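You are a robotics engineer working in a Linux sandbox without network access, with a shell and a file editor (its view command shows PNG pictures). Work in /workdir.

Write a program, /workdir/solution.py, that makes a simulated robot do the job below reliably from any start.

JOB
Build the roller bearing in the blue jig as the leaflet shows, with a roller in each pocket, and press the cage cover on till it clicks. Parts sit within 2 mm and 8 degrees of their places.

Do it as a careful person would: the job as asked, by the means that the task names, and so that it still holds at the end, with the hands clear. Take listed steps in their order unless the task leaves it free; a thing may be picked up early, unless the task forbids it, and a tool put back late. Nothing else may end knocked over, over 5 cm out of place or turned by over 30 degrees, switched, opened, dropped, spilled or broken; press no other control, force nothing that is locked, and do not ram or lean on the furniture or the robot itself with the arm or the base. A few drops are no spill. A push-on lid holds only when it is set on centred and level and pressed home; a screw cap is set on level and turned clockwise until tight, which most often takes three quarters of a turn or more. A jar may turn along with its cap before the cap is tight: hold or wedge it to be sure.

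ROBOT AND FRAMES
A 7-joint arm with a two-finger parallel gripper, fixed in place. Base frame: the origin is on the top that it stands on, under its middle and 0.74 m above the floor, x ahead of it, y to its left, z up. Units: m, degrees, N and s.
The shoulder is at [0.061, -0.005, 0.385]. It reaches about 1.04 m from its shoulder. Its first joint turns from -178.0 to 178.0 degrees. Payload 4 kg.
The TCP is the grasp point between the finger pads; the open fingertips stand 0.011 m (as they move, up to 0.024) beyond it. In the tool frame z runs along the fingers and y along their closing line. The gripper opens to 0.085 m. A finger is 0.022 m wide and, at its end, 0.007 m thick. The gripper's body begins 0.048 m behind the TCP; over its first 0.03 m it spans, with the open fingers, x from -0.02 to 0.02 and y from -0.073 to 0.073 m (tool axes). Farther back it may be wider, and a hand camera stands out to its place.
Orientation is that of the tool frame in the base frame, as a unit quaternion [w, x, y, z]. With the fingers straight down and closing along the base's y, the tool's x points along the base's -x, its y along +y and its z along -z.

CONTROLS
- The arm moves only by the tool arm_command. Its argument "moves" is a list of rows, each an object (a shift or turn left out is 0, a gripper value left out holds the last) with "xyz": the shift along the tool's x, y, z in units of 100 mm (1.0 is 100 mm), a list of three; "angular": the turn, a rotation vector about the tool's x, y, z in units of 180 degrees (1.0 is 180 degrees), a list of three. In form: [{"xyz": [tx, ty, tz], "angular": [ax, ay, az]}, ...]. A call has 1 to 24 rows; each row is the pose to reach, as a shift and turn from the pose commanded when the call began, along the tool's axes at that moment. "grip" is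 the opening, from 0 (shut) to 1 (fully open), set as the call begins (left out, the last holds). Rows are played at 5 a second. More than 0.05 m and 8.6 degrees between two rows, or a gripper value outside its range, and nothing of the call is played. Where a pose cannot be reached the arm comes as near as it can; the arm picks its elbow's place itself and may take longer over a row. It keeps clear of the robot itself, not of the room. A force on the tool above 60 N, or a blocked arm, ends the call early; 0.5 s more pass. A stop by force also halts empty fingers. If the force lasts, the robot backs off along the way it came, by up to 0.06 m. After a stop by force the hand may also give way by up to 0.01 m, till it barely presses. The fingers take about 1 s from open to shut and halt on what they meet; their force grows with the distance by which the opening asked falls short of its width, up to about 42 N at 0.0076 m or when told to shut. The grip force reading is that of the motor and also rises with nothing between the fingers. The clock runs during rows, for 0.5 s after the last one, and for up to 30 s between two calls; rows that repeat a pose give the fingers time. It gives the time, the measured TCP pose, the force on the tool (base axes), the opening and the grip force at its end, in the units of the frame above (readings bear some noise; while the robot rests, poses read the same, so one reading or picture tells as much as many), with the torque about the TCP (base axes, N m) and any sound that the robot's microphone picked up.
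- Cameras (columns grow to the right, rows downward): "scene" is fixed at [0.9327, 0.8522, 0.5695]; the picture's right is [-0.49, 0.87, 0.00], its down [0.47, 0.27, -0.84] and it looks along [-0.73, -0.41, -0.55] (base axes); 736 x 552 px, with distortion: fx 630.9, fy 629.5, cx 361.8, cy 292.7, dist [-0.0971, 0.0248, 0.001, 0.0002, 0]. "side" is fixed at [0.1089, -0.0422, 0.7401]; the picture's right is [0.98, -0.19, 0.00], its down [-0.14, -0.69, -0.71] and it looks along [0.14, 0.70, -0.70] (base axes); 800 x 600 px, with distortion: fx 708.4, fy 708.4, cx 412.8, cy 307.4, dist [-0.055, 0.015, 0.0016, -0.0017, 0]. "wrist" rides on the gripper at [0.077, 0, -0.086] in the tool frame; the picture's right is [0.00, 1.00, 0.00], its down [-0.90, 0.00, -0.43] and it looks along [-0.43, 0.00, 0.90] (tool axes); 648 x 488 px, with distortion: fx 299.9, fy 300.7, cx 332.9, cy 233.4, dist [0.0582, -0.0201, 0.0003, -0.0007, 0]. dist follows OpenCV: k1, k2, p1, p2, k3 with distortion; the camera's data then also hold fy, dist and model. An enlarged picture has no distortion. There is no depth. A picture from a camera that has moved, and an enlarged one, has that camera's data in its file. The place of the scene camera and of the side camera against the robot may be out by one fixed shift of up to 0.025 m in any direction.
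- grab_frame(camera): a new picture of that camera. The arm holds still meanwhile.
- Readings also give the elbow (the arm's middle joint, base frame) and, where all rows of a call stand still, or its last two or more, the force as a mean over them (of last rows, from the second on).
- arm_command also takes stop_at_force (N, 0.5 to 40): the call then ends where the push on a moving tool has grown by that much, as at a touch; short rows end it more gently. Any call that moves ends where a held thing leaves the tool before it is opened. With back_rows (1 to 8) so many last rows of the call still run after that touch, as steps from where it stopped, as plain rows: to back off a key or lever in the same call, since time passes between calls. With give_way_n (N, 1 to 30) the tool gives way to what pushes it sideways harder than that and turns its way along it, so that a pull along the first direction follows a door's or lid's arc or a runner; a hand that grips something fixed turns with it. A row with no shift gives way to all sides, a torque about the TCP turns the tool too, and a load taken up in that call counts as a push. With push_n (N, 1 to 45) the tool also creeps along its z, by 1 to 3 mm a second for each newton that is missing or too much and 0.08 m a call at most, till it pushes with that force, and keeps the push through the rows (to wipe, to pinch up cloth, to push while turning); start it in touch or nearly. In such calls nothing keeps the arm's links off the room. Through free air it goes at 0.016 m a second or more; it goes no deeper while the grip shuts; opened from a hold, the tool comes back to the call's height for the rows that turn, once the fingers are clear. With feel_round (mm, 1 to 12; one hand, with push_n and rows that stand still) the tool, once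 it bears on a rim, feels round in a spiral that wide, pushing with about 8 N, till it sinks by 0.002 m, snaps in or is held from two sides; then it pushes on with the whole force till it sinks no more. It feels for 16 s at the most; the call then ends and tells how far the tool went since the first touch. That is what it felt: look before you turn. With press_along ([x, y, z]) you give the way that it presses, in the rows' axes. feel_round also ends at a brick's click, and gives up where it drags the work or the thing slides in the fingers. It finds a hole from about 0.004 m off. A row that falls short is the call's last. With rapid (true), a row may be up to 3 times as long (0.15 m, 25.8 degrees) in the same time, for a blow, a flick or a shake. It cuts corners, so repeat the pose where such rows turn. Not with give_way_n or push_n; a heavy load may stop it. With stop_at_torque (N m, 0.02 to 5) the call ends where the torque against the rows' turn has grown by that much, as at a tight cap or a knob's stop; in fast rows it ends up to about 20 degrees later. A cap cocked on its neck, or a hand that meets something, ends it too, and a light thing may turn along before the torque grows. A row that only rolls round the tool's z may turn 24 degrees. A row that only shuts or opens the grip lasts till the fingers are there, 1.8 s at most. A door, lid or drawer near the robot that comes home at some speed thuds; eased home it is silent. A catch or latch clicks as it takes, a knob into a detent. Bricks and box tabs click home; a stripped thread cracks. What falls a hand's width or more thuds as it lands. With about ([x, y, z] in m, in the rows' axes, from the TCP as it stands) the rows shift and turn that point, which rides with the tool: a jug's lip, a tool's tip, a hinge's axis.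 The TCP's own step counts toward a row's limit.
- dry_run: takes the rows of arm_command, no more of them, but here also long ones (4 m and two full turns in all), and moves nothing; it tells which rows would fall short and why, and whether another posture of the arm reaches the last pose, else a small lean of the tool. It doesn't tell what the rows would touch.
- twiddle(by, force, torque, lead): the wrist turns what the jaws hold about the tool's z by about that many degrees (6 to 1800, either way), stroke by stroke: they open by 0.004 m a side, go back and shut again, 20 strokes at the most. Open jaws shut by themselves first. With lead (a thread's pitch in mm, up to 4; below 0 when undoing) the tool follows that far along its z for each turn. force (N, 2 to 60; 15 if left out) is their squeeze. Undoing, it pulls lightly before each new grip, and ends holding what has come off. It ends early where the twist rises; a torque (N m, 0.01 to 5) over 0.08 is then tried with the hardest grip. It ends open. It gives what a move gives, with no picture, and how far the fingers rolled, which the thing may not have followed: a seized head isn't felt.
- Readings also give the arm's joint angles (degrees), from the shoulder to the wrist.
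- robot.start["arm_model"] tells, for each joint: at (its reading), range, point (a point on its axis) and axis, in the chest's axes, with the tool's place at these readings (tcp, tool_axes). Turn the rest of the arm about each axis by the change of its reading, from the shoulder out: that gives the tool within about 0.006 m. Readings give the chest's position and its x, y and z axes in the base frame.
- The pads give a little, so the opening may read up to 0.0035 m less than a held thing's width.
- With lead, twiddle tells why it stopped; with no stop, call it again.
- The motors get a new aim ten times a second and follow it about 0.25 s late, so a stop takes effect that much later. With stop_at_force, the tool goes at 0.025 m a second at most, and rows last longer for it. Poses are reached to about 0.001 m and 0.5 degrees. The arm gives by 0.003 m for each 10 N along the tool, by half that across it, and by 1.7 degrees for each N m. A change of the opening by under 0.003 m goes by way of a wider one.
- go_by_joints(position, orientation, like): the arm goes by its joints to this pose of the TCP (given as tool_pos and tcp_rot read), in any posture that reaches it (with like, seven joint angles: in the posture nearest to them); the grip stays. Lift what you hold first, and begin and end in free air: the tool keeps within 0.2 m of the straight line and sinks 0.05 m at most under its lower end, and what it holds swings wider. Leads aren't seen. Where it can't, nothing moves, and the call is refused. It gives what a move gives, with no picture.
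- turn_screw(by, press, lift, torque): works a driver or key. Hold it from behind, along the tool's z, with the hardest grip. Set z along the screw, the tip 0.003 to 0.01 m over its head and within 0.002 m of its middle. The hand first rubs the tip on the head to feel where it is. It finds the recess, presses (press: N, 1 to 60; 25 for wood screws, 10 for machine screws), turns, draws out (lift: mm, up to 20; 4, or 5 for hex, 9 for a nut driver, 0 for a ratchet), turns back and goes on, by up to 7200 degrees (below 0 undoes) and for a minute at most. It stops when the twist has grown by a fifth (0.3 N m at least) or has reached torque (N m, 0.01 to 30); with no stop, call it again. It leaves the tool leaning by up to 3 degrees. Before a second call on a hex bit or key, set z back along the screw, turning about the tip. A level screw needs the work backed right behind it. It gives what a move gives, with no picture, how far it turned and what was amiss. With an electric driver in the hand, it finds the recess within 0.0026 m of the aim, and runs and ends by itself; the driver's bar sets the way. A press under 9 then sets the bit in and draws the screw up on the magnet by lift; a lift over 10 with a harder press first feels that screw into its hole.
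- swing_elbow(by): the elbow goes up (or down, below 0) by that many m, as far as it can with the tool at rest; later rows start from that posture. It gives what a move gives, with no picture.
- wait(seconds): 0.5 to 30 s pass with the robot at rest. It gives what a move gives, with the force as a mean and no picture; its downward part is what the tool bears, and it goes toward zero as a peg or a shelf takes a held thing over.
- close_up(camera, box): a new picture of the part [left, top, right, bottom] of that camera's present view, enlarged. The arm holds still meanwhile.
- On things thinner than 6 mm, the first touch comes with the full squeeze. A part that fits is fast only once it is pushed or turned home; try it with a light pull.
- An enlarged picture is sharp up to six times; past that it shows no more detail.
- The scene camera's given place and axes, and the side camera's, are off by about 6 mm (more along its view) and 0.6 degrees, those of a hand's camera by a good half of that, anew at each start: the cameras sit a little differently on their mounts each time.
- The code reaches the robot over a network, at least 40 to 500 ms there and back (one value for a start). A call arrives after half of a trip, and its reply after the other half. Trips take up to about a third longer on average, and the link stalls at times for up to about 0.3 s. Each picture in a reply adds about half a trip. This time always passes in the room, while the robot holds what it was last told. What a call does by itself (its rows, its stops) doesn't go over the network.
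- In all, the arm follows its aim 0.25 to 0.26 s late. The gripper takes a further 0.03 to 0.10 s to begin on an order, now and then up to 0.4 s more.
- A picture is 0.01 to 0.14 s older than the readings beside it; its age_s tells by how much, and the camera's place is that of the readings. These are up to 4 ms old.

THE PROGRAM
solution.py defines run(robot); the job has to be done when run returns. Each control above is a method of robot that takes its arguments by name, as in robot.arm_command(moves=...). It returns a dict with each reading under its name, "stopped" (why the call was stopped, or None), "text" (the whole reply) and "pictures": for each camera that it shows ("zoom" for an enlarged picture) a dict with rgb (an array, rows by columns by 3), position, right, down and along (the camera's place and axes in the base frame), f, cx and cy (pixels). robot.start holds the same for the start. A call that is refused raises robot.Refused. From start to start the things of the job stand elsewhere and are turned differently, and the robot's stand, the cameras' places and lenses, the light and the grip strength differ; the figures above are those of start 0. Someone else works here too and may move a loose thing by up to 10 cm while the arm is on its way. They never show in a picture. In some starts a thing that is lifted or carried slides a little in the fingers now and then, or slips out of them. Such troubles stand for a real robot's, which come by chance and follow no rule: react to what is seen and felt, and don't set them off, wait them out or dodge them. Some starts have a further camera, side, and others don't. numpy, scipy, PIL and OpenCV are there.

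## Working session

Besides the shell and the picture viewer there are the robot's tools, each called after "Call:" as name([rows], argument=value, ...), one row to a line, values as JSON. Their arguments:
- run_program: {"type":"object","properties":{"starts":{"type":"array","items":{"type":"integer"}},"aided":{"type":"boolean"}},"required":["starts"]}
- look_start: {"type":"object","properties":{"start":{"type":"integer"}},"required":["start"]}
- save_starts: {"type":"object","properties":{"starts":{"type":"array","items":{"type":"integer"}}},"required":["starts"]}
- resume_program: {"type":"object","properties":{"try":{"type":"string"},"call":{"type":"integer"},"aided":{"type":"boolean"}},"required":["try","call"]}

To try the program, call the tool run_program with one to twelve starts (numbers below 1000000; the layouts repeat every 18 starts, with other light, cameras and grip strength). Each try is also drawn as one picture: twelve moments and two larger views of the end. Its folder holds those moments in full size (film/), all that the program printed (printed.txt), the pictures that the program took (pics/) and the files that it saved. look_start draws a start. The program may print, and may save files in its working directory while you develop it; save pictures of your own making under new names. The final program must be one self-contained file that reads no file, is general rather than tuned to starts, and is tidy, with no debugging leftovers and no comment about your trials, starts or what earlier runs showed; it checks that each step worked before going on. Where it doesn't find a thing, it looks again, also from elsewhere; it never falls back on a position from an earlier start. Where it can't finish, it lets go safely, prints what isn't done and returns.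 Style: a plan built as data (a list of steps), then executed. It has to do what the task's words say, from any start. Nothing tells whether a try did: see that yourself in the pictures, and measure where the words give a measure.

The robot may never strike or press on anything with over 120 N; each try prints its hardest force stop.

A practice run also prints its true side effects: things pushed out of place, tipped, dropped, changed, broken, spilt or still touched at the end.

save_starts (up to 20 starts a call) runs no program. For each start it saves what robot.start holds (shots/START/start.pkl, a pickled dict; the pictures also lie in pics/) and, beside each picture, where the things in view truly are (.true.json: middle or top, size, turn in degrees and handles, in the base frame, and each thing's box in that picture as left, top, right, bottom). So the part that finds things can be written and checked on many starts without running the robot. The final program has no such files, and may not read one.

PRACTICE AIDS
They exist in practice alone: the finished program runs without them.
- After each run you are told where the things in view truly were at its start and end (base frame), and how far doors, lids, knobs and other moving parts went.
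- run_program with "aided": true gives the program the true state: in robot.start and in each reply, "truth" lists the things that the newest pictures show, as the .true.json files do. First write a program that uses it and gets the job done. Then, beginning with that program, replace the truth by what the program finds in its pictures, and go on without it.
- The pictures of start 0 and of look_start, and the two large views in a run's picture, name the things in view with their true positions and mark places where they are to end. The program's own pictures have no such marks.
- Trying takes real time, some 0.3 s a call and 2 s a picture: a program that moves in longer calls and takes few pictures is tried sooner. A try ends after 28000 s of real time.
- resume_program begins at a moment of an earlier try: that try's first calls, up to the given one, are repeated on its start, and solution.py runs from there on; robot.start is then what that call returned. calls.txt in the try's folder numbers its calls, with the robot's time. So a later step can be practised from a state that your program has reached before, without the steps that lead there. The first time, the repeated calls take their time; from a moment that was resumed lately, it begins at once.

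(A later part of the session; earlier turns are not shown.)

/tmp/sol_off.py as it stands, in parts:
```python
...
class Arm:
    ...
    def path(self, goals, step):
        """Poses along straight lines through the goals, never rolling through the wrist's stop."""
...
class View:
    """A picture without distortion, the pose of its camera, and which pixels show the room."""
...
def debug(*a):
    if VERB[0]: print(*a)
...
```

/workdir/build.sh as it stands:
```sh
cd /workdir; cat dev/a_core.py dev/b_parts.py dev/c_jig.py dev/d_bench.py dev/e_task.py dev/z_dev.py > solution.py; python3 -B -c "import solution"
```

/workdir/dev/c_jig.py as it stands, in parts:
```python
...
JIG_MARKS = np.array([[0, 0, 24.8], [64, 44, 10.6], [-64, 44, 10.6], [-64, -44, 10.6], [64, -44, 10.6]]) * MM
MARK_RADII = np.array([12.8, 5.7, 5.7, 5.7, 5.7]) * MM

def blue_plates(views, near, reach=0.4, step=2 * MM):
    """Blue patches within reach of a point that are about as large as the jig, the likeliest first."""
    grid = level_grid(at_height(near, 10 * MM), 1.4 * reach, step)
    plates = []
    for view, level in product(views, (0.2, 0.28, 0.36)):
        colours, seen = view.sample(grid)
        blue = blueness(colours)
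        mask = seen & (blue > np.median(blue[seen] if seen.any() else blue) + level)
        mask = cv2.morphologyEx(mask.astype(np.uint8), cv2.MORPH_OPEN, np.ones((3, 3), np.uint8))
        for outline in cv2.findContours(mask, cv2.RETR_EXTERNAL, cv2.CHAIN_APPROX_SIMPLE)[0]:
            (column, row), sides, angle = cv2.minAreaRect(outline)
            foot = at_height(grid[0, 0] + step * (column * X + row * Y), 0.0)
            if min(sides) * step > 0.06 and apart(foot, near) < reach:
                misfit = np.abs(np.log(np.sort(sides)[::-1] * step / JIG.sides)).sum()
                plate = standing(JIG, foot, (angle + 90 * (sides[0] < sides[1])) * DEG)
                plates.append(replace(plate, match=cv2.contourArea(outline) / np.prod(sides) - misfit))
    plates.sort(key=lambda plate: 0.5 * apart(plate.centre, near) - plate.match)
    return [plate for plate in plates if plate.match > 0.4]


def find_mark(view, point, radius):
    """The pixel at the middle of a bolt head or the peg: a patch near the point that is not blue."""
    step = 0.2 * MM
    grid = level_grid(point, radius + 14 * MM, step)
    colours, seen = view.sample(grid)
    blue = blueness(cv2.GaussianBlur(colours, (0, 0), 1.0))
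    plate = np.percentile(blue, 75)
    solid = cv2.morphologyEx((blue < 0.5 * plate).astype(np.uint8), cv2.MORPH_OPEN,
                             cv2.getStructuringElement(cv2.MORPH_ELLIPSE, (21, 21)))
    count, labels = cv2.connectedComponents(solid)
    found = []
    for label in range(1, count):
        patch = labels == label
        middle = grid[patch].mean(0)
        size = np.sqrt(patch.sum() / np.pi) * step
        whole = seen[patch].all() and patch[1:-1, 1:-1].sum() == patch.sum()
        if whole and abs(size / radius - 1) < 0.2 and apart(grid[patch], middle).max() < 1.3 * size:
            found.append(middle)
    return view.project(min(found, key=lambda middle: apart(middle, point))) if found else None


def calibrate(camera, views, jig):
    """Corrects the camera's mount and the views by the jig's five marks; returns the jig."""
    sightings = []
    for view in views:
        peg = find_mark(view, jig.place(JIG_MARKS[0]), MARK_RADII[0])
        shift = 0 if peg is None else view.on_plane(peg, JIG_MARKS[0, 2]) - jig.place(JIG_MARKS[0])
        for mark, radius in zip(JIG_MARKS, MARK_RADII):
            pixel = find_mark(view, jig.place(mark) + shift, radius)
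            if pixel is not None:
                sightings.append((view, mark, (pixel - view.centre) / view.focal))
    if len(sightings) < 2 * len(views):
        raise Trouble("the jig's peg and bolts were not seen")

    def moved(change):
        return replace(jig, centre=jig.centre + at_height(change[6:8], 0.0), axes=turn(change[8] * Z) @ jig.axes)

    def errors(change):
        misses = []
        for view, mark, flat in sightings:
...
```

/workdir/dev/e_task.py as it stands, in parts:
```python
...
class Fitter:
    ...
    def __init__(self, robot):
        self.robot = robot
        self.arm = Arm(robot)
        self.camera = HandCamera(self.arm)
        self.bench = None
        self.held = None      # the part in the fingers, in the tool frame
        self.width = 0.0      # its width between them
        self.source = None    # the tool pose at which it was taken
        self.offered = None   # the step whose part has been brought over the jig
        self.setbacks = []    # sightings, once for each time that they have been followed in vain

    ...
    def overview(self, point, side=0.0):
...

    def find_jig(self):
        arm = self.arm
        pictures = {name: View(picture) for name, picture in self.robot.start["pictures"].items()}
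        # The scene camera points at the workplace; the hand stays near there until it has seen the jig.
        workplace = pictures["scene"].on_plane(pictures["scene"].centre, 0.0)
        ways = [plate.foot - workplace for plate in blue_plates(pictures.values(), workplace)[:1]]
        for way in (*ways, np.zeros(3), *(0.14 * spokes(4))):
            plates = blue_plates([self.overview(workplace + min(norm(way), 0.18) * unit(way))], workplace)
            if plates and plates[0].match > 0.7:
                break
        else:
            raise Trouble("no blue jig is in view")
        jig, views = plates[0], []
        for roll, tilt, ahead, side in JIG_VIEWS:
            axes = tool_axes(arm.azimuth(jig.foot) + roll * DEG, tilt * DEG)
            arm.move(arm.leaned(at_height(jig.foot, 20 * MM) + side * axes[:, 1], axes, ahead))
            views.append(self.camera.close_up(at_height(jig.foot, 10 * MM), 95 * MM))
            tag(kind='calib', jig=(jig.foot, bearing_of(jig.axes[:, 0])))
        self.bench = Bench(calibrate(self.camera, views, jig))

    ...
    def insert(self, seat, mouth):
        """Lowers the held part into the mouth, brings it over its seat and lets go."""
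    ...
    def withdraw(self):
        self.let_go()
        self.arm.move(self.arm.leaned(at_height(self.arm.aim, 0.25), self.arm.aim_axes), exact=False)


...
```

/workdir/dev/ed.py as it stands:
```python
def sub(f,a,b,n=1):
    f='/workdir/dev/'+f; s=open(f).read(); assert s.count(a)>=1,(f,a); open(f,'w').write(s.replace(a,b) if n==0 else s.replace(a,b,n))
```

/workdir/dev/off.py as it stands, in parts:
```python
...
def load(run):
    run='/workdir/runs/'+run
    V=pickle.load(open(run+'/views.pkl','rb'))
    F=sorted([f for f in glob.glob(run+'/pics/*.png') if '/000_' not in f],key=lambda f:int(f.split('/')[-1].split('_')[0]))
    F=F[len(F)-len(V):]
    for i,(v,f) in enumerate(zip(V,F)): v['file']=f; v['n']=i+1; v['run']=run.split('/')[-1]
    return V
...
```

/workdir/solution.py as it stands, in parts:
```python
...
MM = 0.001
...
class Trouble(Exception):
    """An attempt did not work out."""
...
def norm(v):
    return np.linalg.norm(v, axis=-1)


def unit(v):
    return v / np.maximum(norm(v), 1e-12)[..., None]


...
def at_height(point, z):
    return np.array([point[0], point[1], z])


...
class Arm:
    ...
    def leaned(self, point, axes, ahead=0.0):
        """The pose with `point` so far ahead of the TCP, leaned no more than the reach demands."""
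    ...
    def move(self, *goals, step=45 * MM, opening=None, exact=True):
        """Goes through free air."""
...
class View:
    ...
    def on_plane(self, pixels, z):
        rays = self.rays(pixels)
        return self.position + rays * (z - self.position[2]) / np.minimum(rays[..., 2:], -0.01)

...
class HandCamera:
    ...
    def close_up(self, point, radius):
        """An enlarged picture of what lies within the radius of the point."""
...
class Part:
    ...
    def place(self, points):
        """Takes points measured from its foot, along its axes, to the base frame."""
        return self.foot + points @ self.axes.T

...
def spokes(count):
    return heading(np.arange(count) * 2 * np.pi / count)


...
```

View /tmp/a.png

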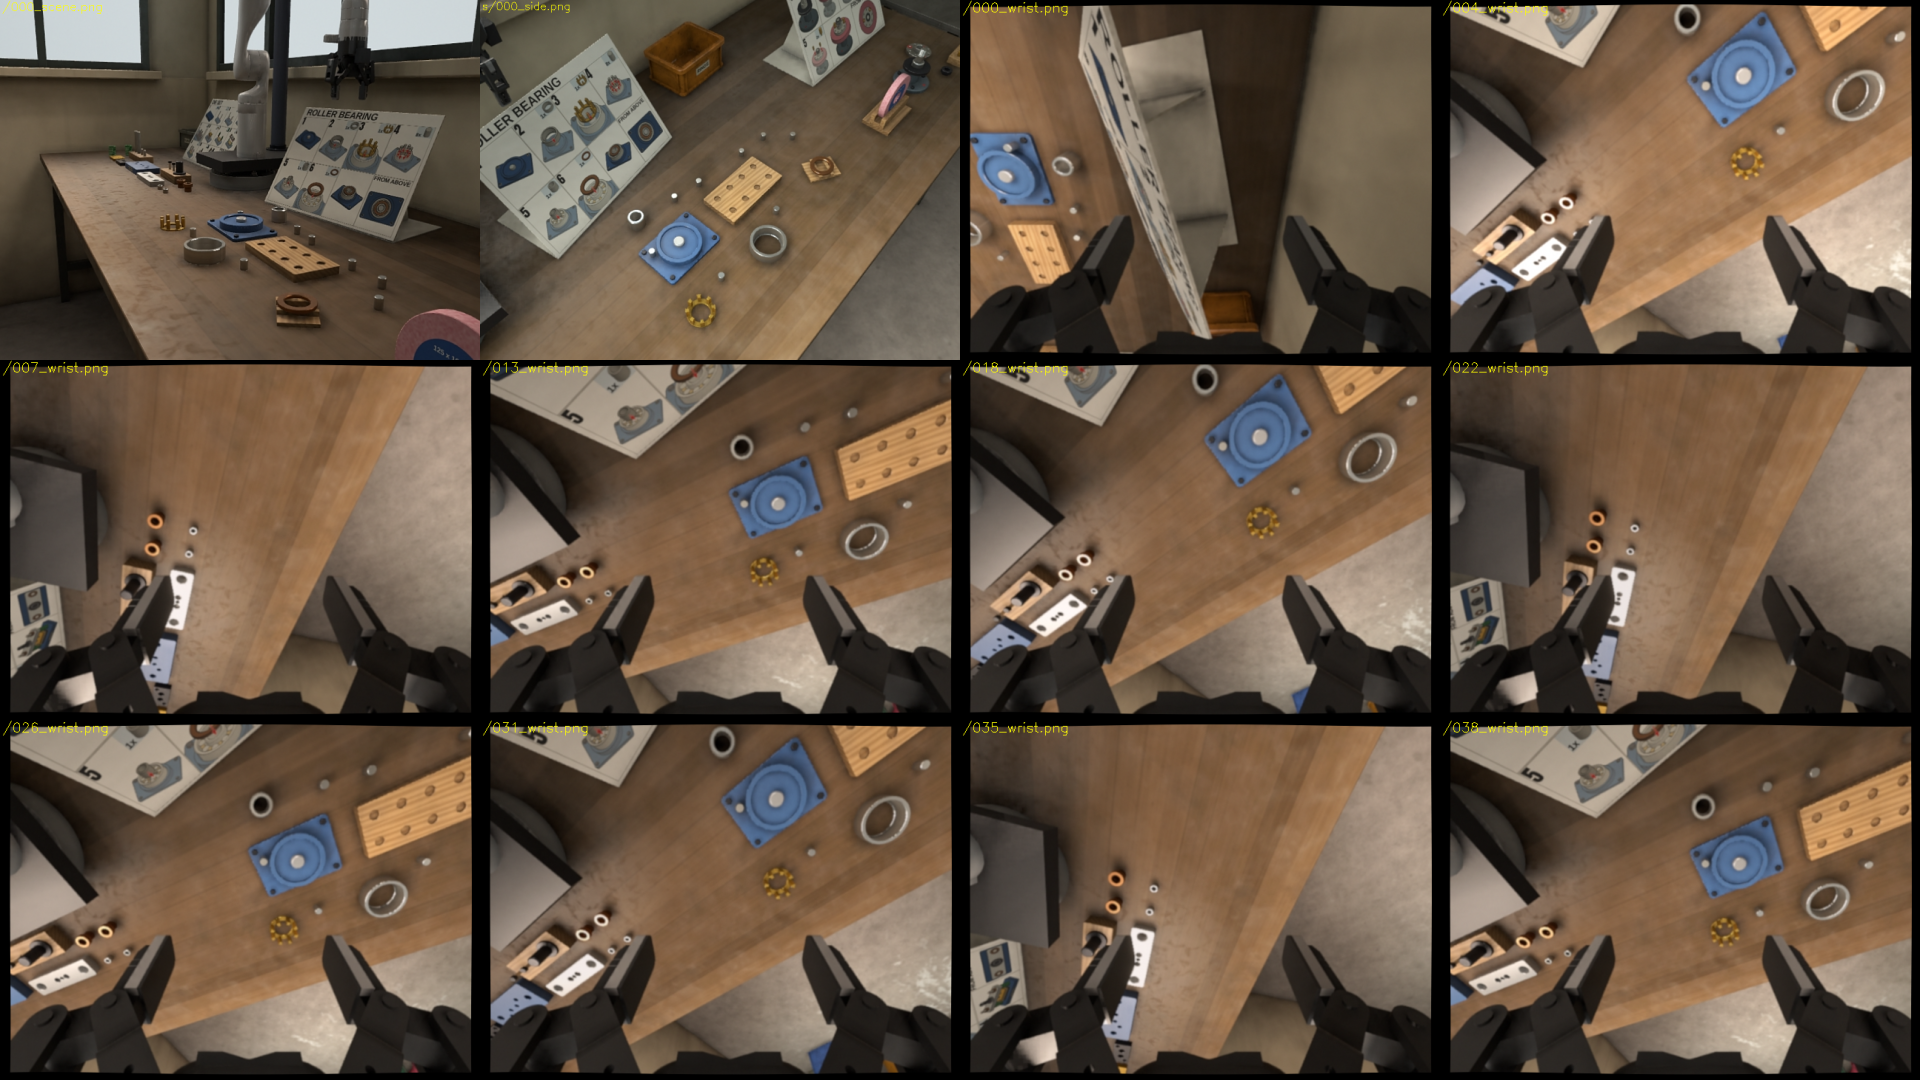

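```bash
cd /workdir/dev && ls ../shots | tr '\n' ' '; echo; ls ../shots/200 ../shots/200/pics; cat > tcam.py <<'E'
from off import *
import json,re
S={}
for f in glob.glob('../runs/*/pics/000_scene.json')+glob.glob('../shots/*/pics/000_scene.json'):
    d=f.split('/')[2]; s=int(d.split('start')[-1]); S[s]=os.path.dirname(f)
def vw(f):
    p=json.load(open(f[:-4]+'.json')); p['rgb']=cv2.imread(f)[:,:,::-1].copy(); return View(p)
# jig place per layout from debug logs
J={}
for f in glob.glob('../runs/*/debug.txt'):
    s=int(f.split('/')[2].split('start')[-1])
    for l in open(f):
        if ' calib ' in l:
            m=re.findall(r'\[([^\]]*)\]',l)
            try: J.setdefault(s%18,[]).append((s,np.array(m[3].split(),float)/1000))
            except Exception as e: pass
            break
if __name__=='__main__':
  for k in sorted(J): print(k,[(s,p[:2].round(3).tolist()) for s,p in J[k]][:4])
  for s in sorted(S,key=lambda s:(s%18,s)):
    p=json.load(open(S[s]+'/000_scene.json')); w=json.load(open(S[s]+'/000_wrist.json'))
    j=J[s%18][0][1]; P=np.array(p['position']); a=np.array(p['along'])
    o=[(P+a*(z-P[2])/a[2]-j)[:2] for z in (0,0.1)]
    print(s%18,s,P,'f',p['f'],'z0',o[0],'z.1',o[1],'wrist',np.array(w['position']),'jig',j[:2], 'side' if os.path.exists(S[s]+'/000_side.json') else '')
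E
python3 tcam.py
```

```text
0 1 10 11 12 13 14 15 16 17 2 200 201 202 203 204 205 206 207 208 209 210 211 212 213 214 215 216 217 218 219 27 3 36 37 39 4 40 42 45 48 5 51 7 8 9 
../shots/200:
pics
start.pkl

../shots/200/pics:
000_scene.json
000_scene.png
000_scene.true.json
000_side.json
000_side.png
000_side.true.json
000_wrist.json
000_wrist.png
000_wrist.true.json
0 [(18, [0.2, 0.507]), (216, [0.2, 0.507]), (0, [0.2, 0.507]), (0, [0.2, 0.507])]
1 [(1, [0.4, -0.183]), (19, [0.4, -0.183]), (37, [0.4, -0.183]), (1, [0.4, -0.183])]
2 [(20, [0.5, 0.217]), (2, [0.5, 0.217]), (2, [0.5, 0.217])]
3 [(3, [0.35, -0.233]), (3, [0.35, -0.233]), (39, [0.35, -0.233]), (3, [0.35, -0.233])]
4 [(22, [0.45, -0.233]), (58, [0.45, -0.233]), (40, [0.45, -0.233]), (4, [0.45, -0.233])]
5 [(5, [0.5, 0.217]), (59, [0.5, 0.217]), (5, [0.5, 0.217]), (23, [0.5, 0.217])]
6 [(60, [0.35, -0.183]), (204, [0.35, -0.183]), (24, [0.35, -0.183]), (24, [0.35, -0.183])]
7 [(7, [0.45, -0.233]), (25, [0.45, -0.233]), (205, [0.45, -0.233])]
8 [(8, [0.4, 0.217]), (26, [0.4, 0.217]), (8, [0.4, 0.217]), (62, [0.4, 0.217])]
9 [(9, [0.35, -0.183]), (9, [0.35, -0.183]), (27, [0.35, -0.183]), (45, [0.35, -0.183])]
10 [(10, [0.5, 0.217]), (28, [0.5, 0.217])]
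11 [(11, [0.4, -0.233])]
12 [(30, [0.3, 0.217]), (210, [0.3, 0.217]), (12, [0.3, 0.217]), (66, [0.3, 0.217])]
13 [(13, [0.4, -0.233]), (13, [0.4, -0.233]), (13, [0.4, -0.233]), (31, [0.4, -0.233])]
14 [(14, [0.4, -0.183])]
15 [(69, [0.5, 0.217]), (51, [0.5, 0.217]), (33, [0.5, 0.217]), (15, [0.5, 0.217])]
16 [(16, [0.5, 0.217]), (16, [0.5, 0.217]), (34, [0.5, 0.217])]
17 [(17, [0.45, -0.233]), (71, [0.45, -0.233]), (35, [0.45, -0.233])]
0 0 [0.93 0.85 0.57] f 630.9 z0 [-0.03 -0.09] z.1 [ 0.1  -0.01] wrist [0.41 0.25 0.4 ] jig [0.2  0.51] side
0 18 [ 0.01 -0.05  0.69] f 632.2 z0 [0.06 0.19] z.1 [0.02 0.08] wrist [0.4  0.31 0.39] jig [0.2  0.51] side
0 36 [0.7  0.84 0.81] f 587.3 z0 [ 0.06 -0.04] z.1 [0.11 0.  ] wrist [0.4  0.27 0.42] jig [0.2  0.51] side
0 54 [1.01 0.77 0.47] f 673.9 z0 [-0.15 -0.08] z.1 [ 0.06 -0.01] wrist [0.01 0.42 0.39] jig [0.2  0.51] side
0 72 [0.72 1.04 0.65] f 604.1 z0 [ 0.06 -0.08] z.1 [0.13 0.01] wrist [-0.11  0.5   0.38] jig [0.2  0.51] side
0 216 [0.96 0.66 0.63] f 662.9 z0 [-0.06 -0.02] z.1 [0.07 0.  ] wrist [0.13 0.46 0.37] jig [0.2  0.51] side
1 1 [-0.1  -0.54  0.69] f 601.3 z0 [0.08 0.04] z.1 [ 0.   -0.02] wrist [0.38 0.   0.43] jig [ 0.4  -0.18] side
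1 19 [-0.18 -0.52  0.61] f 615.3 z0 [0.09 0.03] z.1 [-0.02 -0.03] wrist [ 0.46 -0.03  0.35] jig [ 0.4  -0.18] side
1 37 [ 0.88 -0.74  0.66] f 676.1 z0 [-0.02  0.06] z.1 [ 0.05 -0.03] wrist [ 0.26 -0.38  0.41] jig [ 0.4  -0.18] side
1 55 [-0.07 -0.4   0.8 ] f 594.0 z0 [0.05 0.01] z.1 [-0.01 -0.02] wrist [ 0.42 -0.3   0.4 ] jig [ 0.4  -0.18] side
1 73 [ 0.91 -0.74  0.63] f 681.2 z0 [-0.02  0.05] z.1 [ 0.06 -0.04] wrist [ 0.35 -0.24  0.4 ] jig [ 0.4  -0.18] side
1 217 [ 0.95 -0.69  0.65] f 652.8 z0 [-0.01  0.01] z.1 [ 0.07 -0.07] wrist [ 0.41 -0.25  0.43] jig [ 0.4  -0.18] side
2 2 [ 1.06 -0.36  0.71] f 691.4 z0 [-0.03  0.01] z.1 [ 0.05 -0.07] wrist [ 0.45 -0.14  0.37] jig [0.5  0.22] side
2 20 [ 0.22 -0.18  0.87] f 704.0 z0 [0.07 0.04] z.1 [ 0.03 -0.01] wrist [0.2  0.47 0.36] jig [0.5  0.22] side
2 74 [0.69 0.3  1.02] f 704.0 z0 [ 0.06 -0.01] z.1 [0.07 0.  ] wrist [0.46 0.07 0.39] jig [0.5  0.22] side
2 200 [ 0.66 -0.13  0.99] f 651.9 z0 [0.09 0.01] z.1 [ 0.09 -0.02] wrist [0.23 0.3  0.37] jig [0.5  0.22] side
2 218 [0.77 0.33 1.  ] f 664.1 z0 [ 0.03 -0.  ] z.1 [0.05 0.01] wrist [0.46 0.07 0.36] jig [0.5  0.22] side
3 3 [ 1.08 -0.55  0.62] f 608.8 z0 [-0.02 -0.01] z.1 [ 0.1  -0.06] wrist [ 0.2  -0.38  0.42] jig [ 0.35 -0.23] side
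3 21 [ 1.04 -0.45  0.72] f 580.4 z0 [ 0.02 -0.03] z.1 [ 0.12 -0.06] wrist [ 0.34 -0.4   0.34] jig [ 0.35 -0.23] side
3 39 [ 0.58 -0.47  0.98] f 620.5 z0 [-0.02 -0.02] z.1 [ 0.01 -0.04] wrist [ 0.06 -0.53  0.33] jig [ 0.35 -0.23] side
3 75 [ 1.02 -0.47  0.73] f 585.0 z0 [ 0.02 -0.03] z.1 [ 0.11 -0.06] wrist [ 0.22 -0.46  0.4 ] jig [ 0.35 -0.23] side
3 201 [ 0.98 -0.59  0.72] f 618.7 z0 [ 0.   -0.03] z.1 [ 0.09 -0.07] wrist [ 0.39 -0.29  0.44] jig [ 0.35 -0.23] side
3 219 [ 0.02 -0.68  0.74] f 655.7 z0 [0.14 0.02] z.1 [ 0.07 -0.04] wrist [ 0.39 -0.28  0.44] jig [ 0.35 -0.23] side
4 4 [ 1.26 -0.48  0.67] f 678.3 z0 [ 0.06 -0.08] z.1 [ 0.17 -0.1 ] wrist [ 0.43 -0.21  0.39] jig [ 0.45 -0.23] side
4 22 [ 0.41 -0.45  0.98] f 672.4 z0 [0.16 0.02] z.1 [0.14 0.  ] wrist [ 0.12 -0.42  0.43] jig [ 0.45 -0.23] side
4 40 [ 1.33 -0.39  0.58] f 633.8 z0 [-0.03 -0.07] z.1 [ 0.12 -0.09] wrist [ 0.29 -0.4   0.34] jig [ 0.45 -0.23] side
4 58 [ 1.24 -0.48  0.7 ] f 610.0 z0 [ 0.02 -0.07] z.1 [ 0.13 -0.09] wrist [ 0.37 -0.27  0.44] jig [ 0.45 -0.23] side
4 76 [ 1.35 -0.7   0.33] f 704.0 z0 [-0.37  0.15] z.1 [ 0.02 -0.04] wrist [0.27 0.14 0.39] jig [ 0.45 -0.23] side
4 202 [ 1.14 -0.65  0.65] f 593.2 z0 [ 0.02 -0.01] z.1 [ 0.12 -0.07] wrist [ 0.18 -0.45  0.4 ] jig [ 0.45 -0.23] side
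5 5 [ 0.09 -0.32  0.77] f 704.0 z0 [0.17 0.08] z.1 [ 0.1 -0. ] wrist [0.13 0.44 0.42] jig [0.5  0.22] side
5 23 [ 0.23 -0.22  0.88] f 704.0 z0 [0.14 0.05] z.1 [ 0.09 -0.  ] wrist [0.18 0.44 0.43] jig [0.5  0.22] side
5 59 [ 0.86 -0.09  0.95] f 618.8 z0 [0.06 0.01] z.1 [ 0.09 -0.02] wrist [0.39 0.11 0.36] jig [0.5  0.22] side
5 77 [ 0.13 -0.18  0.84] f 704.0 z0 [0.17 0.04] z.1 [ 0.11 -0.02] wrist [0.16 0.37 0.41] jig [0.5  0.22] side
5 203 [ 1.14 -0.37  0.63] f 646.9 z0 [-0.02  0.12] z.1 [0.08 0.01] wrist [0.14 0.41 0.4 ] jig [0.5  0.22] side
6 24 [-0.06 -0.3   0.83] f 667.0 z0 [ 0.07 -0.14] z.1 [ 0.02 -0.14] wrist [ 0.31 -0.35  0.43] jig [ 0.35 -0.18] side
6 42 [-0.19 -0.38  0.68] f 588.8 z0 [ 0.16 -0.08] z.1 [ 0.06 -0.1 ] wrist [ 0.39 -0.28  0.44] jig [ 0.35 -0.18] side
6 60 [-0.06 -0.52  0.78] f 686.0 z0 [ 0.11 -0.02] z.1 [ 0.04 -0.06] wrist [ 0.38 -0.29  0.44] jig [ 0.35 -0.18] side
6 204 [-0.15 -0.63  0.62] f 704.0 z0 [0.17 0.03] z.1 [ 0.06 -0.05] wrist [ 0.4  -0.23  0.41] jig [ 0.35 -0.18] side
7 7 [ 1.15 -0.49  0.68] f 559.9 z0 [ 0.05 -0.02] z.1 [ 0.14 -0.05] wrist [ 0.24 -0.28  0.36] jig [ 0.45 -0.23] side
7 25 [ 0.24 -0.7   0.82] f 704.0 z0 [0.18 0.12] z.1 [0.14 0.05] wrist [ 0.15 -0.39  0.41] jig [ 0.45 -0.23] side
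7 79 [ 0.23 -0.75  0.77] f 684.6 z0 [0.18 0.14] z.1 [0.13 0.05] wrist [0.45 0.13 0.37] jig [ 0.45 -0.23] side
7 205 [ 0.   -0.74  0.6 ] f 666.2 z0 [0.23 0.07] z.1 [ 0.12 -0.02] wrist [0.42 0.08 0.4 ] jig [ 0.45 -0.23] side
8 8 [ 1.03 -0.19  0.78] f 616.5 z0 [ 0.04 -0.04] z.1 [ 0.11 -0.09] wrist [0.4  0.26 0.44] jig [0.4  0.22] side
8 26 [ 1.15 -0.19  0.65] f 617.4 z0 [ 0.   -0.02] z.1 [ 0.12 -0.08] wrist [0.27 0.28 0.4 ] jig [0.4  0.22] side
8 62 [ 1.15 -0.17  0.66] f 613.1 z0 [ 0.01 -0.03] z.1 [ 0.12 -0.08] wrist [0.24 0.3  0.41] jig [0.4  0.22] side
8 206 [ 1.16 -0.17  0.65] f 614.9 z0 [ 0.   -0.03] z.1 [ 0.12 -0.08] wrist [0.3  0.39 0.38] jig [0.4  0.22] side
9 9 [ 0.02 -0.67  0.82] f 651.2 z0 [ 0.13 -0.03] z.1 [ 0.07 -0.09] wrist [0.37 0.09 0.34] jig [ 0.35 -0.18] side
9 27 [ 1.04 -0.71  0.76] f 672.3 z0 [-0.03 -0.1 ] z.1 [ 0.07 -0.15] wrist [ 0.29 -0.34  0.36] jig [ 0.35 -0.18] side
9 45 [ 1.15 -0.65  0.68] f 672.8 z0 [-0.04 -0.1 ] z.1 [ 0.08 -0.15] wrist [ 0.45 -0.12  0.37] jig [ 0.35 -0.18] side
9 63 [ 1.28 -0.67  0.41] f 704.0 z0 [-0.21 -0.02] z.1 [ 0.06 -0.13] wrist [ 0.39 -0.28  0.44] jig [ 0.35 -0.18] side
9 207 [ 1.13 -0.69  0.61] f 664.8 z0 [-0.07 -0.08] z.1 [ 0.07 -0.15] wrist [ 0.09 -0.46  0.4 ] jig [ 0.35 -0.18] side
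10 10 [ 1.3  -0.39  0.48] f 704.0 z0 [-0.13  0.02] z.1 [ 0.07 -0.11] wrist [0.33 0.17 0.42] jig [0.5  0.22] side
10 28 [ 0.97 -0.39  0.8 ] f 615.2 z0 [-0.    0.01] z.1 [ 0.06 -0.07] wrist [0.18 0.38 0.36] jig [0.5  0.22] side
10 82 [ 1.17 -0.53  0.47] f 704.0 z0 [-0.12  0.13] z.1 [ 0.05 -0.05] wrist [0.47 0.01 0.43] jig [0.5  0.22] side
10 208 [ 1.07 -0.4   0.78] f 657.9 z0 [ 0.   -0.02] z.1 [ 0.08 -0.1 ] wrist [0.41 0.09 0.44] jig [0.5  0.22] side
11 11 [ 0.75 -0.72  0.9 ] f 659.0 z0 [0.06 0.03] z.1 [ 0.1  -0.03] wrist [ 0.36 -0.33  0.37] jig [ 0.4  -0.23] side
11 83 [ 1.05 -0.77  0.65] f 651.0 z0 [0.   0.04] z.1 [ 0.1  -0.05] wrist [ 0.47 -0.02  0.35] jig [ 0.4  -0.23] side
11 209 [ 1.   -0.75  0.72] f 635.5 z0 [0.02 0.03] z.1 [ 0.1  -0.05] wrist [ 0.37 -0.31  0.38] jig [ 0.4  -0.23] side
12 12 [ 0.87 -0.34  0.72] f 704.0 z0 [0.01 0.11] z.1 [0.09 0.02] wrist [0.43 0.25 0.35] jig [0.3  0.22] side
12 30 [ 0.87 -0.33  0.72] f 702.7 z0 [0.01 0.11] z.1 [0.09 0.02] wrist [0.09 0.45 0.34] jig [0.3  0.22] side
12 48 [ 0.97 -0.33  0.63] f 704.0 z0 [-0.02  0.12] z.1 [0.09 0.01] wrist [0.46 0.17 0.35] jig [0.3  0.22] side
12 66 [ 0.97 -0.13  0.77] f 599.9 z0 [0.01 0.02] z.1 [ 0.09 -0.03] wrist [0.15 0.5  0.35] jig [0.3  0.22] side
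12 210 [ 0.99 -0.27  0.67] f 704.0 z0 [0.01 0.06] z.1 [ 0.11 -0.03] wrist [0.33 0.11 0.4 ] jig [0.3  0.22] side
13 13 [ 0.88 -0.62  0.84] f 600.8 z0 [-0.   -0.05] z.1 [ 0.05 -0.09] wrist [ 0.1  -0.43  0.44] jig [ 0.4  -0.23] side
13 31 [-0.12 -0.63  0.58] f 637.3 z0 [0.25 0.07] z.1 [ 0.12 -0.01] wrist [0.46 0.06 0.43] jig [ 0.4  -0.23] side
13 85 [ 1.17 -0.35  0.65] f 558.6 z0 [-0.03 -0.04] z.1 [ 0.09 -0.05] wrist [ 0.14 -0.4   0.44] jig [ 0.4  -0.23] side
13 211 [ 1.2  -0.31  0.62] f 586.5 z0 [-0.01 -0.04] z.1 [ 0.12 -0.04] wrist [ 0.14 -0.47  0.4 ] jig [ 0.4  -0.23] side
14 14 [ 1.13 -0.68  0.67] f 687.7 z0 [-0.03  0.02] z.1 [ 0.08 -0.06] wrist [0.47 0.02 0.34] jig [ 0.4  -0.18] side
14 86 [ 1.05 -0.73  0.69] f 645.9 z0 [-0.02  0.05] z.1 [ 0.07 -0.04] wrist [ 0.12 -0.42  0.4 ] jig [ 0.4  -0.18] side
14 212 [ 1.14 -0.46  0.78] f 619.7 z0 [ 0.05 -0.08] z.1 [ 0.13 -0.1 ] wrist [ 0.42 -0.23  0.44] jig [ 0.4  -0.18] side
15 15 [ 0.49 -0.16  0.96] f 653.9 z0 [0.08 0.04] z.1 [ 0.07 -0.  ] wrist [0.32 0.32 0.36] jig [0.5  0.22] side
15 33 [ 1.36 -0.15  0.52] f 634.2 z0 [-0.11  0.04] z.1 [ 0.08 -0.04] wrist [0.14 0.49 0.43] jig [0.5  0.22] side
15 51 [ 1.26 -0.11  0.59] f 588.1 z0 [-0.   -0.01] z.1 [ 0.13 -0.06] wrist [ 0.47 -0.05  0.39] jig [0.5  0.22] side
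15 69 [ 1.22 -0.34  0.38] f 688.8 z0 [-0.17  0.22] z.1 [0.06 0.01] wrist [ 0.46 -0.1   0.39] jig [0.5  0.22] side
15 213 [ 1.1  -0.27  0.68] f 620.9 z0 [0.01 0.02] z.1 [ 0.1  -0.06] wrist [0.37 0.09 0.44] jig [0.5  0.22] side
16 16 [ 1.12 -0.03  0.74] f 658.1 z0 [-0.02 -0.02] z.1 [ 0.07 -0.05] wrist [0.4  0.25 0.42] jig [0.5  0.22] side
16 34 [ 0.05 -0.29  0.6 ] f 704.0 z0 [0.16 0.05] z.1 [ 0.06 -0.05] wrist [0.24 0.44 0.41] jig [0.5  0.22] side
16 88 [ 1.03 -0.15  0.76] f 691.0 z0 [-0.05  0.02] z.1 [ 0.02 -0.03] wrist [ 0.46 -0.03  0.38] jig [0.5  0.22] side
16 214 [ 0.17 -0.28  0.69] f 668.9 z0 [0.12 0.04] z.1 [ 0.05 -0.04] wrist [0.22 0.33 0.42] jig [0.5  0.22] side
17 17 [ 1.06 -0.8   0.63] f 616.6 z0 [-0.04  0.04] z.1 [ 0.07 -0.05] wrist [ 0.29 -0.37  0.4 ] jig [ 0.45 -0.23] side
17 35 [ 0.61 -0.59  0.98] f 665.2 z0 [ 0.12 -0.02] z.1 [ 0.12 -0.05] wrist [ 0.39 -0.28  0.44] jig [ 0.45 -0.23] side
17 71 [ 1.15 -0.71  0.6 ] f 649.5 z0 [-0.01 -0.02] z.1 [ 0.11 -0.09] wrist [ 0.46 -0.29  0.38] jig [ 0.45 -0.23] side
17 215 [ 1.12 -0.55  0.72] f 592.1 z0 [ 0.02 -0.05] z.1 [ 0.11 -0.09] wrist [0.46 0.06 0.43] jig [ 0.45 -0.23] side
```

```bash
cd /workdir/dev && cp ../solution.py /workdir/dev/final_018.txt && python3 - <<'E'
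from ed import sub
sub('c_jig.py','''def blue_plates(views, near, reach=0.4, step=2 * MM):''','''def blue_plates(views, near, reach=0.55, step=2 * MM):''')
sub('c_jig.py','''def calibrate(camera, views, jig):
    """Corrects the camera's mount and the views by the jig's five marks; returns the jig."""
    sightings = []
    for view in views:
        peg = find_mark(view, jig.place(JIG_MARKS[0]), MARK_RADII[0])
        shift = 0 if peg is None else view.on_plane(peg, JIG_MARKS[0, 2]) - jig.place(JIG_MARKS[0])
        for mark, radius in zip(JIG_MARKS, MARK_RADII):
            pixel = find_mark(view, jig.place(mark) + shift, radius)
            if pixel is not None:
                sightings.append((view, mark, (pixel - view.centre) / view.focal))
''','''def find_marks(view, jig):
    """Those of the jig's marks that the view shows, each with its pixel."""
    peg = find_mark(view, jig.place(JIG_MARKS[0]), MARK_RADII[0])
    shift = 0 if peg is None else view.on_plane(peg, JIG_MARKS[0, 2]) - jig.place(JIG_MARKS[0])
    pixels = [find_mark(view, jig.place(mark) + shift, radius) for mark, radius in zip(JIG_MARKS, MARK_RADII)]
    return [(mark, pixel) for mark, pixel in zip(JIG_MARKS, pixels) if pixel is not None]


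def calibrate(camera, views, jig):
    """Corrects the camera's mount by the jig's five marks; returns the jig."""
    sightings = [(view, mark, (pixel - view.centre) / view.focal)
                 for view in views for mark, pixel in find_marks(view, jig)]
''')
sub('e_task.py','''    def find_jig(self):
        arm = self.arm
        pictures = {name: View(picture) for name, picture in self.robot.start["pictures"].items()}
        # The scene camera points at the workplace; the hand stays near there until it has seen the jig.
        workplace = pictures["scene"].on_plane(pictures["scene"].centre, 0.0)
        ways = [plate.foot - workplace for plate in blue_plates(pictures.values(), workplace)[:1]]
        for way in (*ways, np.zeros(3), *(0.14 * spokes(4))):
            plates = blue_plates([self.overview(workplace + min(norm(way), 0.18) * unit(way))], workplace)
            if plates and plates[0].match > 0.7:
                break
        else:
            raise Trouble("no blue jig is in view")
        jig, views = plates[0], []
''','''    def sight_jig(self):
        """A blue plate that shows the jig's peg and bolts. A place that was of no use is not looked from again."""
        while self.lookouts:
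            lookout = self.lookouts.pop(0)
            for plate in blue_plates([self.overview(lookout)], lookout)[:4]:
                marks = find_marks(self.camera.close_up(plate.centre, 0.11), plate)
                debug("plate", lookout, plate, len(marks))
                if len(marks) >= 3:
                    self.lookouts.insert(0, lookout)
                    return plate
        raise Trouble("no blue jig is in view")

    def find_jig(self):
        arm, jig, views = self.arm, self.sight_jig(), []
''')
sub('e_task.py','''        self.bench = None
''','''        self.lookouts = jig_lookouts(robot.start["pictures"])
        self.bench = None
''')
sub('c_jig.py','''def find_mark(view, point, radius):''','''def jig_lookouts(pictures):
    """Places at which to look for the jig, the likeliest first; they keep to the middle of the workplace."""
    views = {name: View(picture) for name, picture in pictures.items()}
    # The scene camera is aimed at the middle of the work, which the upright leaflet lifts over the bench.
    middle = at_height(views["scene"].on_plane(views["scene"].centre, 0.1), 0.0)
    ways = [plate.foot - middle for plate in blue_plates(views.values(), middle, reach=0.3)[:1]]
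    ways += [np.zeros(3), *(0.07 * spokes(4)), *(0.14 * spokes(6))]
    return [middle + min(norm(way), 0.14) * unit(way) for way in ways]


def find_mark(view, point, radius):''')
sub('e_task.py','''        self.arm.move(self.arm.leaned(at_height(self.arm.aim, 0.25), self.arm.aim_axes), exact=False)
''','''        if self.arm.aim[2] < 0.24:
            self.arm.move(self.arm.leaned(at_height(self.arm.aim, 0.25), self.arm.aim_axes), exact=False)
''')
E
cat d_bench.py
```

```text
# ---------------------------------------------------------------- what is where on the bench

WORK_RADIUS = 0.58     # how far from the jig parts are looked for
WORK_BACK = 0.38       # the same on the robot's side, where the next workplace begins
STAND_RADIUS = 0.22    # how far the robot's own stand reaches
# How each kind is looked for: the map, the height at which it is read, and the score of a clear sighting.
SEARCHES = ((OUTER_RING, face_map, 28 * MM, 0.35),
            (CAGE, ring_map, 10 * MM, 0.36), (CAGE, patch_map, 25 * MM, 0.6),
            (ROLLER, face_map, 20 * MM, 0.48), (ROLLER, patch_map, 12 * MM, 0.55),
            (INNER_RING, face_map, 33 * MM, 0.32), (INNER_RING, patch_map, 28 * MM, 0.6),
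            (COVER, face_map, 6 * MM, 0.26))


def tall_points(views):
    """Points on whatever stands higher than the parts, such as the leaflet."""
    sift, matcher = cv2.SIFT_create(contrastThreshold=0.015), cv2.BFMatcher()
    features = []
    for view in views:
        grey = cv2.cvtColor(view.rgb.astype(np.uint8), cv2.COLOR_RGB2GRAY)
        keys, codes = sift.detectAndCompute(grey, (view.valid > 0.99).astype(np.uint8))
        if len(keys) > 2:
            features.append((view.position, view.rays(np.array([key.pt for key in keys])), codes))
    points = [np.empty((0, 3))]
    for (eye, rays, codes), (other_eye, other_rays, other_codes) in combinations(features, 2):
        base = other_eye - eye
        if norm(base) > 0.15:
            continue
        pairs = np.array([(best.queryIdx, best.trainIdx) for best, second in matcher.knnMatch(codes, other_codes, 2)
                          if best.distance < 0.85 * second.distance], int).reshape(-1, 2)
        a, b = rays[pairs[:, 0]], other_rays[pairs[:, 1]]
        across = np.cross(a, b)
        depth = np.sum(np.cross(base, b) * across, 1) / np.maximum(norm(across) ** 2, 1e-9)
        good = (np.abs(unit(across) @ base) < 1.5 * MM) & (norm(across) > 0.08) & (depth > 0.1) & (depth < 0.9)
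        points.append((eye + depth[:, None] * a)[good])
    points = np.vstack(points)
    points = points[(points[:, 2] > 68 * MM) & (points[:, 2] < 0.3)]
    points = np.unique(np.round(points / (6 * MM)), axis=0) * 6 * MM
    return points[cKDTree(points).query_ball_point(points, 35 * MM, return_length=True) > 3]


def leaning_sheets(points):
    """The ground under the leaning sheet on which most of the points lie, as a list of one flat thing or none."""
    if len(points) < 30:
        return []
    a, b, c = np.random.default_rng(0).choice(points, (3, 300))
    normals = unit(np.cross(b - a, c - a))
    near = (np.abs(points @ normals.T - np.sum(a * normals, 1)) < 6 * MM) & (np.abs(normals[:, 2]) > 0.2)
    sheet = points[near[:, near.sum(0).argmax()]]
    if len(sheet) < 30:
        return []
    middle = sheet.mean(0)
    normal = np.linalg.svd(sheet - middle, full_matrices=False)[2][2]
    normal *= np.sign(normal[2])
    axes = turn(bearing_of(normal) * Z)
    low, high = np.percentile((sheet - middle) @ axes, (1, 99), axis=0) + [[-60 * MM], [60 * MM]]
    high[0] = middle[2] * normal[2] / max(norm(normal[:2]), 0.7)
    kind = Kind("leaflet", apart(high, low) / 2, 4 * MM, sides=tuple((high - low)[:2]))
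    return [standing(kind, at_height(middle + axes @ (low + high) / 2, 0.0), bearing_of(normal))]


def find_slab(views, kind, centre, half, step=2 * MM):
    """The best match for a pale rectangular thing that lies on the bench."""
    grid = level_grid(at_height(centre, kind.height), half + kind.radius, step).astype(np.float32)
    field, count = 0, 0.5
    for view in views:
        colours, seen = view.sample(grid)
        field, count = field + edge_field(colours, kind) * seen, count + seen
    field = field / count
    near = apart(grid, centre) <= half
    offsets, normals, _ = face_edges(kind)
    found = []
    for yaw in np.arange(0, 180, 2.5) * DEG:
        score = correlate(field, offsets @ turn(-yaw * Z), (normals @ turn(-yaw * Z)).T, step) * near
        foot = at_height(grid.reshape(-1, 3)[score.argmax()], 0.0).astype(float)
        found.append(replace(standing(kind, foot, yaw), match=score.max()))
    best = max(found, key=lambda slab: slab.match)
    return replace(refine(views, best, (2, 2, 0, 0, 0, 2), windows=(4, 3, 2)), match=best.match)


def surface(thing):
    """Points all over a thing."""
    kind = thing.kind
    heights = np.arange(kind.height, 0, -4 * MM)[:, None, None] * Z
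    if kind.sides:
        x, y = (np.linspace(-side / 2, side / 2, int(side / (3 * MM)) + 2) for side in kind.sides)
        top = x[:, None, None] * X + y[None, :, None] * Y
        rim = np.vstack([top[0], top[-1], top[:, 0], top[:, -1]])
        top = top[::2, ::2]
    else:
        rim = kind.radius * spokes(int(kind.radius / (0.5 * MM)) + 6)
        bore = min(kind.face, default=0.0)
        top = np.arange(bore - CHAMFER, kind.radius, 5 * MM)[:, None, None] * unit(rim[::2])
    return thing.place(np.vstack([(rim + heights).reshape(-1, 3), top.reshape(-1, 3) + kind.height * Z]))


class Bench:
    """The jig, the wooden stands, the parts sighted round them and the parts fitted so far."""

    def __init__(self, jig):
        self.jig = jig
        self.centre = jig.foot
        self.yaw = bearing_of(jig.axes[:, 0])
        self.along = jig.axes[:, 0] * np.copysign(1, jig.axes[:, 0] @ self.centre)   # away from the robot
        self.fittings = [standing(NEST, self.centre)]
        self.fittings += [standing(BOLT, at_height(jig.place(mark), 0.0)) for mark in JIG_MARKS[1:]]
        self.stands, self.sheets, self.sighted, self.fitted = [], [], [], []
        self.cage = standing(CAGE, at_height(self.centre, CAGE.seat), self.yaw)
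        self.surveys = []            # the tall points seen in each survey
        self.tall = np.empty((0, 3))
        self.ground = [self.centre]  # places where the bench is known to be

    @property
    def middle(self):
        return np.mean([thing.centre for thing in [self.jig, *self.stands[:1]]], 0)

    @property
    def top(self):
        """The height of the highest thing in the jig."""
        return max(thing.centre[2] + thing.half_height for thing in self.fittings + self.fitted)

    @property
    def backdrop(self):
        """The tall points that are not on the robot's own stand."""
        return self.tall[norm(self.tall[:, :2]) > STAND_RADIUS]

    def seat(self, kind, pocket=0):
        """The part as it sits in the finished bearing."""
        return standing(kind, self.jig.place(pocket_offset(kind, pocket) + kind.seat * Z), self.yaw)

    def is_filled(self, seat):
        return any(part.kind is seat.kind and apart(part.centre, seat.centre) < MM for part in self.fitted)

    def survey(self, views):
        """Renews all sightings; a sighting's match is above 1 where it is clear."""
        tall = tall_points(views)
        self.surveys.append(tall[self.jig.beside(tall) > 70 * MM])
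        self.tall = np.vstack(self.surveys[-2:])
        self.sheets = leaning_sheets(self.backdrop[apart(self.backdrop, self.centre) < 0.5])
        for view, point in product(views, self.backdrop):
            if view.pixel_size(point) > 0.2 * MM:
                view.hide(point + 20 * MM * spokes(8) @ view.axes.T)
        board = find_slab(views, BOARD, self.centre, WORK_RADIUS)
        self.stands = [board] if board.match > 0.35 else []
        covers = peaks(views, face_map, COVER, at_height(self.centre, RIB.height + COVER.height), WORK_RADIUS)
        blocks = [find_slab(views, BLOCK, point, 15 * MM) for _, point in covers[:5]]
        block = max(blocks, key=lambda slab: slab.match, default=None)
        debug("board", board.centre / MM, bearing_of(board.axes[:, 0]) / DEG, board.match, [(round(b.match, 2), b.centre[:2] / MM, round(bearing_of(b.axes[:, 0]) / DEG)) for b in blocks[:2]], len(self.tall))
        if block and block.match > 0.22:
            ribs = [standing(RIB, block.place(side * 15 * MM * X), bearing_of(block.axes[:, 0])) for side in (-1, 1)]
            self.stands += [block, *ribs]
        sightings = []
        for (kind, scorer, height, clear), support in product(SEARCHES, [None, self.jig, *self.stands]):
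            middle, half, level = ((support.centre, support.kind.radius + kind.radius, support.kind.height)
                                   if support else (self.centre, WORK_RADIUS, 0.0))
            for score, point in peaks(views, scorer, kind, at_height(middle, level + height), half)[:25]:
                if score > 0.55 * clear and (support is None or support.beside(point) < 0.5 * kind.radius):
                    sightings.append(replace(standing(kind, at_height(point, level)), match=score / clear))
        self.sighted = []
        for part in sorted(sightings, key=lambda part: -part.match - (part.kind is CAGE and part.match > 1)):
            if self.is_new(part) and self.is_open(part.centre):
                self.sighted.append(part)
        self.ground += [part.centre for part in self.sighted if part.match > 1.2] + [s.centre for s in self.stands]
        self.sighted = [part for part in self.sighted if apart(np.array(self.ground), part.centre).min() < 0.25]

    def is_new(self, part):
        """Whether a sighting is not explained by something already known."""
        known = self.fittings + self.sheets + [p for p in self.sighted if p.match > 1 or p.kind is part.kind]
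        return all(thing.beside(part.centre) > 0.7 * part.kind.radius for thing in known)

    def is_open(self, point):
        """Whether the point belongs to this workplace, with nothing tall at it or between it and the jig."""
        way = np.linspace(self.centre, point, 20)[4:, None]
        return (np.sum(apart(self.backdrop, way).min(0) < 35 * MM) < 4 and norm(point[:2]) > 0.7 * STAND_RADIUS
                and (self.centre - point) @ self.along < WORK_BACK)

    def confined(self, point):
        """The point, drawn in from the bench's long sides, where a wall may stand."""
        across = self.jig.axes[:, 1]
        aside = (point - self.centre) @ across
        return point - (aside - np.clip(aside, -0.27, 0.27)) * across

    def levels(self, point, reach):
        """The heights on which a thing within reach of the point could stand."""
        return sorted({0.0} | {s.kind.height for s in [self.jig, *self.stands] if s.beside(point) < reach})

    def settled(self, part):
        """The part, brought exactly onto the level on which it seems to rest."""
        gaps = np.array(self.levels(part.centre, part.kind.radius)) + part.half_height - part.centre[2]
        return replace(part, centre=part.centre + min(gaps, key=abs) * Z) if min(abs(gaps)) < 1.5 * MM else part

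    def obstacles(self, point, radius):
        """Points on the low things round the point, thinned out with the distance."""
        things = [self.jig, *self.fittings, *self.stands, *self.sheets, *self.fitted]
        things += [part for part in self.sighted if part.match > 1]
        points = np.vstack([surface(thing) for thing in things])
        distance = apart(points, point)
        return points[(distance < radius + 25 * MM) | ((distance < 0.22) & (np.arange(len(points)) % 4 == 0))]

    def room(self, obstacles, position, axes, width):
        """How far the hand at this pose stays off the obstacles; zero near the bench, its far side or anything tall."""
        def distance(points, boxes):
            local = (points - position) @ axes
            outside = np.maximum(boxes[:, :1] - local, local - boxes[:, 1:])
            return norm(np.maximum(outside, 0)).min(initial=1.0)

        boxes = np.vstack([hand_boxes(width)[:2], hand_boxes(min(width + GAP, FULL_OPENING))])
        wrist = position + boxes[-1, 0, 2] * axes[:, 2]
        if (lowest_point(boxes, position, axes) < 0 or lowest_point(boxes[6:], position, axes) < 8 * MM
                or abs((wrist - self.centre) @ self.jig.axes[:, 1]) > 0.38 or distance(self.tall, boxes) < 25 * MM):
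            return 0.0
        # The hand comes down under a force guard, so it needs less room below than at its sides.
        return distance(obstacles - 2.5 * MM * Z, boxes) if distance(obstacles, boxes) > 0.4 * MM else 0.0

    def clearings(self):
        """Spots on the bench between the jig and the things seen on it, each with the room round it."""
        ends = np.array(self.ground) * [1, 1, 0]
        spots = np.vstack([np.linspace(a, b, 7) for a, b in product(ends, ends)])
        spots = np.unique(np.round(spots / (15 * MM)), axis=0) * 15 * MM
        things = [self.jig, *self.stands, *self.sheets, *(part for part in self.sighted if part.match > 0.8)]
        return spots, np.min([thing.beside(spots) for thing in things], 0)


# ---------------------------------------------------------------- grips

STEEP_TILTS = np.array([46, 50, 54, -37, -40, -44]) * DEG


@dataclass
class Grip:
    """A way to take a part, with the fingers closing level."""
    cost: float
    width: float
    yaw: float
    tilt: float
    low: float     # height of the fingers' lowest corner over the part's middle
    ahead: float   # how far that corner lies beyond the part's middle, the way the fingers point

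    def pose(self, part):
        axes = tool_axes(self.yaw, self.tilt)
        way = 1 if self.tilt >= 0 else -1
        corner = part.centre + self.low * Z + way * self.ahead * heading(self.yaw)
        return corner - axes @ [-way * FINGER_HALF_WIDTH, 0, fingertip(self.width)], axes


def pad_middle(tilt, height):
    """How far beyond its lowest corner the middle of a tilted pad lies, at this height over that corner."""
    slope = max(np.tan(abs(tilt)), 1e-6)
    return (min(height / slope, 2 * FINGER_HALF_WIDTH / np.cos(tilt) - height * slope) - height * slope) / 2


def righting_grips(part):
    """Grips of a lying part, tilted so far and so near one end that it can be swung upright and set down."""
    kind, along = part.kind, bearing_of(part.axis)
    low = -min(kind.radius - 0.8 * MM, 13 * MM)
    for yaw, tilt in product((along, along + np.pi), STEEP_TILTS):
        if not kind.back or tool_axes(yaw, tilt)[:, 2] @ part.axis < 0:
            ahead = kind.height / 2 - 2 * MM - 2 * FINGER_HALF_WIDTH * np.cos(tilt)
            yield Grip(abs(wrap(tilt - 50 * DEG, 90 * DEG)), 2 * kind.radius, yaw, tilt, low, min(ahead, 0))


def grips(part):
    """All ways to take the part; those that need no second grip cost least."""
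    kind, width = part.kind, 2 * part.kind.radius
    tilts = np.arange(-45, 56, 5) * DEG
    offsets = np.array([0, -2.5, 2.5, -5, 5, -7, 7] if kind is ROLLER else [0]) * MM
    if part.lying:
        yield from righting_grips(part)
        deep, shallow = -min(kind.radius - 0.8 * MM, 13 * MM), abs(part.axis[2]) * kind.height / 2 - 2.5 * MM
        quarters = range(4) if kind is ROLLER and abs(part.axis[2]) < 0.15 else (0, 2)
        for quarter, tilt, offset in product(quarters, tilts, offsets):
            for extra, low in ((6, deep), (12, shallow)):
                yield Grip(extra + abs(tilt) + abs(offset) / (5 * MM), kind.height if quarter % 2 else width,
                           bearing_of(part.axis) + quarter * 90 * DEG, tilt, low, offset - pad_middle(tilt, abs(low)))
        return
    yaws = np.arange(0, 2 * np.pi, POCKET_ANGLE if kind is CAGE and not part.inverted else 7.5 * DEG)
    for yaw, tilt, offset in product(yaws + bearing_of(part.axes[:, 0]), [*tilts, *STEEP_TILTS], offsets):
        askew = abs(part.axis @ heading(yaw + 90 * DEG))
        bite = min(kind.bite + 16 * MM * abs(np.sin(tilt)), max(kind.height - MM, 11 * MM)) + askew * kind.radius
        cost = 2 * (tilt != 0) + 8 * tilt ** 2 + abs(offset) / (5 * MM) + 25 * askew
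        if part.inverted:
            # It is turned over in two swings, by way of lying on its side.
            cost = abs(wrap(tilt - 50 * DEG, 90 * DEG)) + 25 * askew if tilt in STEEP_TILTS else cost + 6
        for extra, depth in ((0, bite), (3, min(0.6 * bite, kind.height - 0.9 * MM))):
            behind = min(pad_middle(tilt, 0.7 * depth), 0.2 * depth / max(np.tan(abs(tilt)), 1e-6))
            yield Grip(cost + extra, width, yaw, tilt, kind.height / 2 - depth, offset - behind)
```

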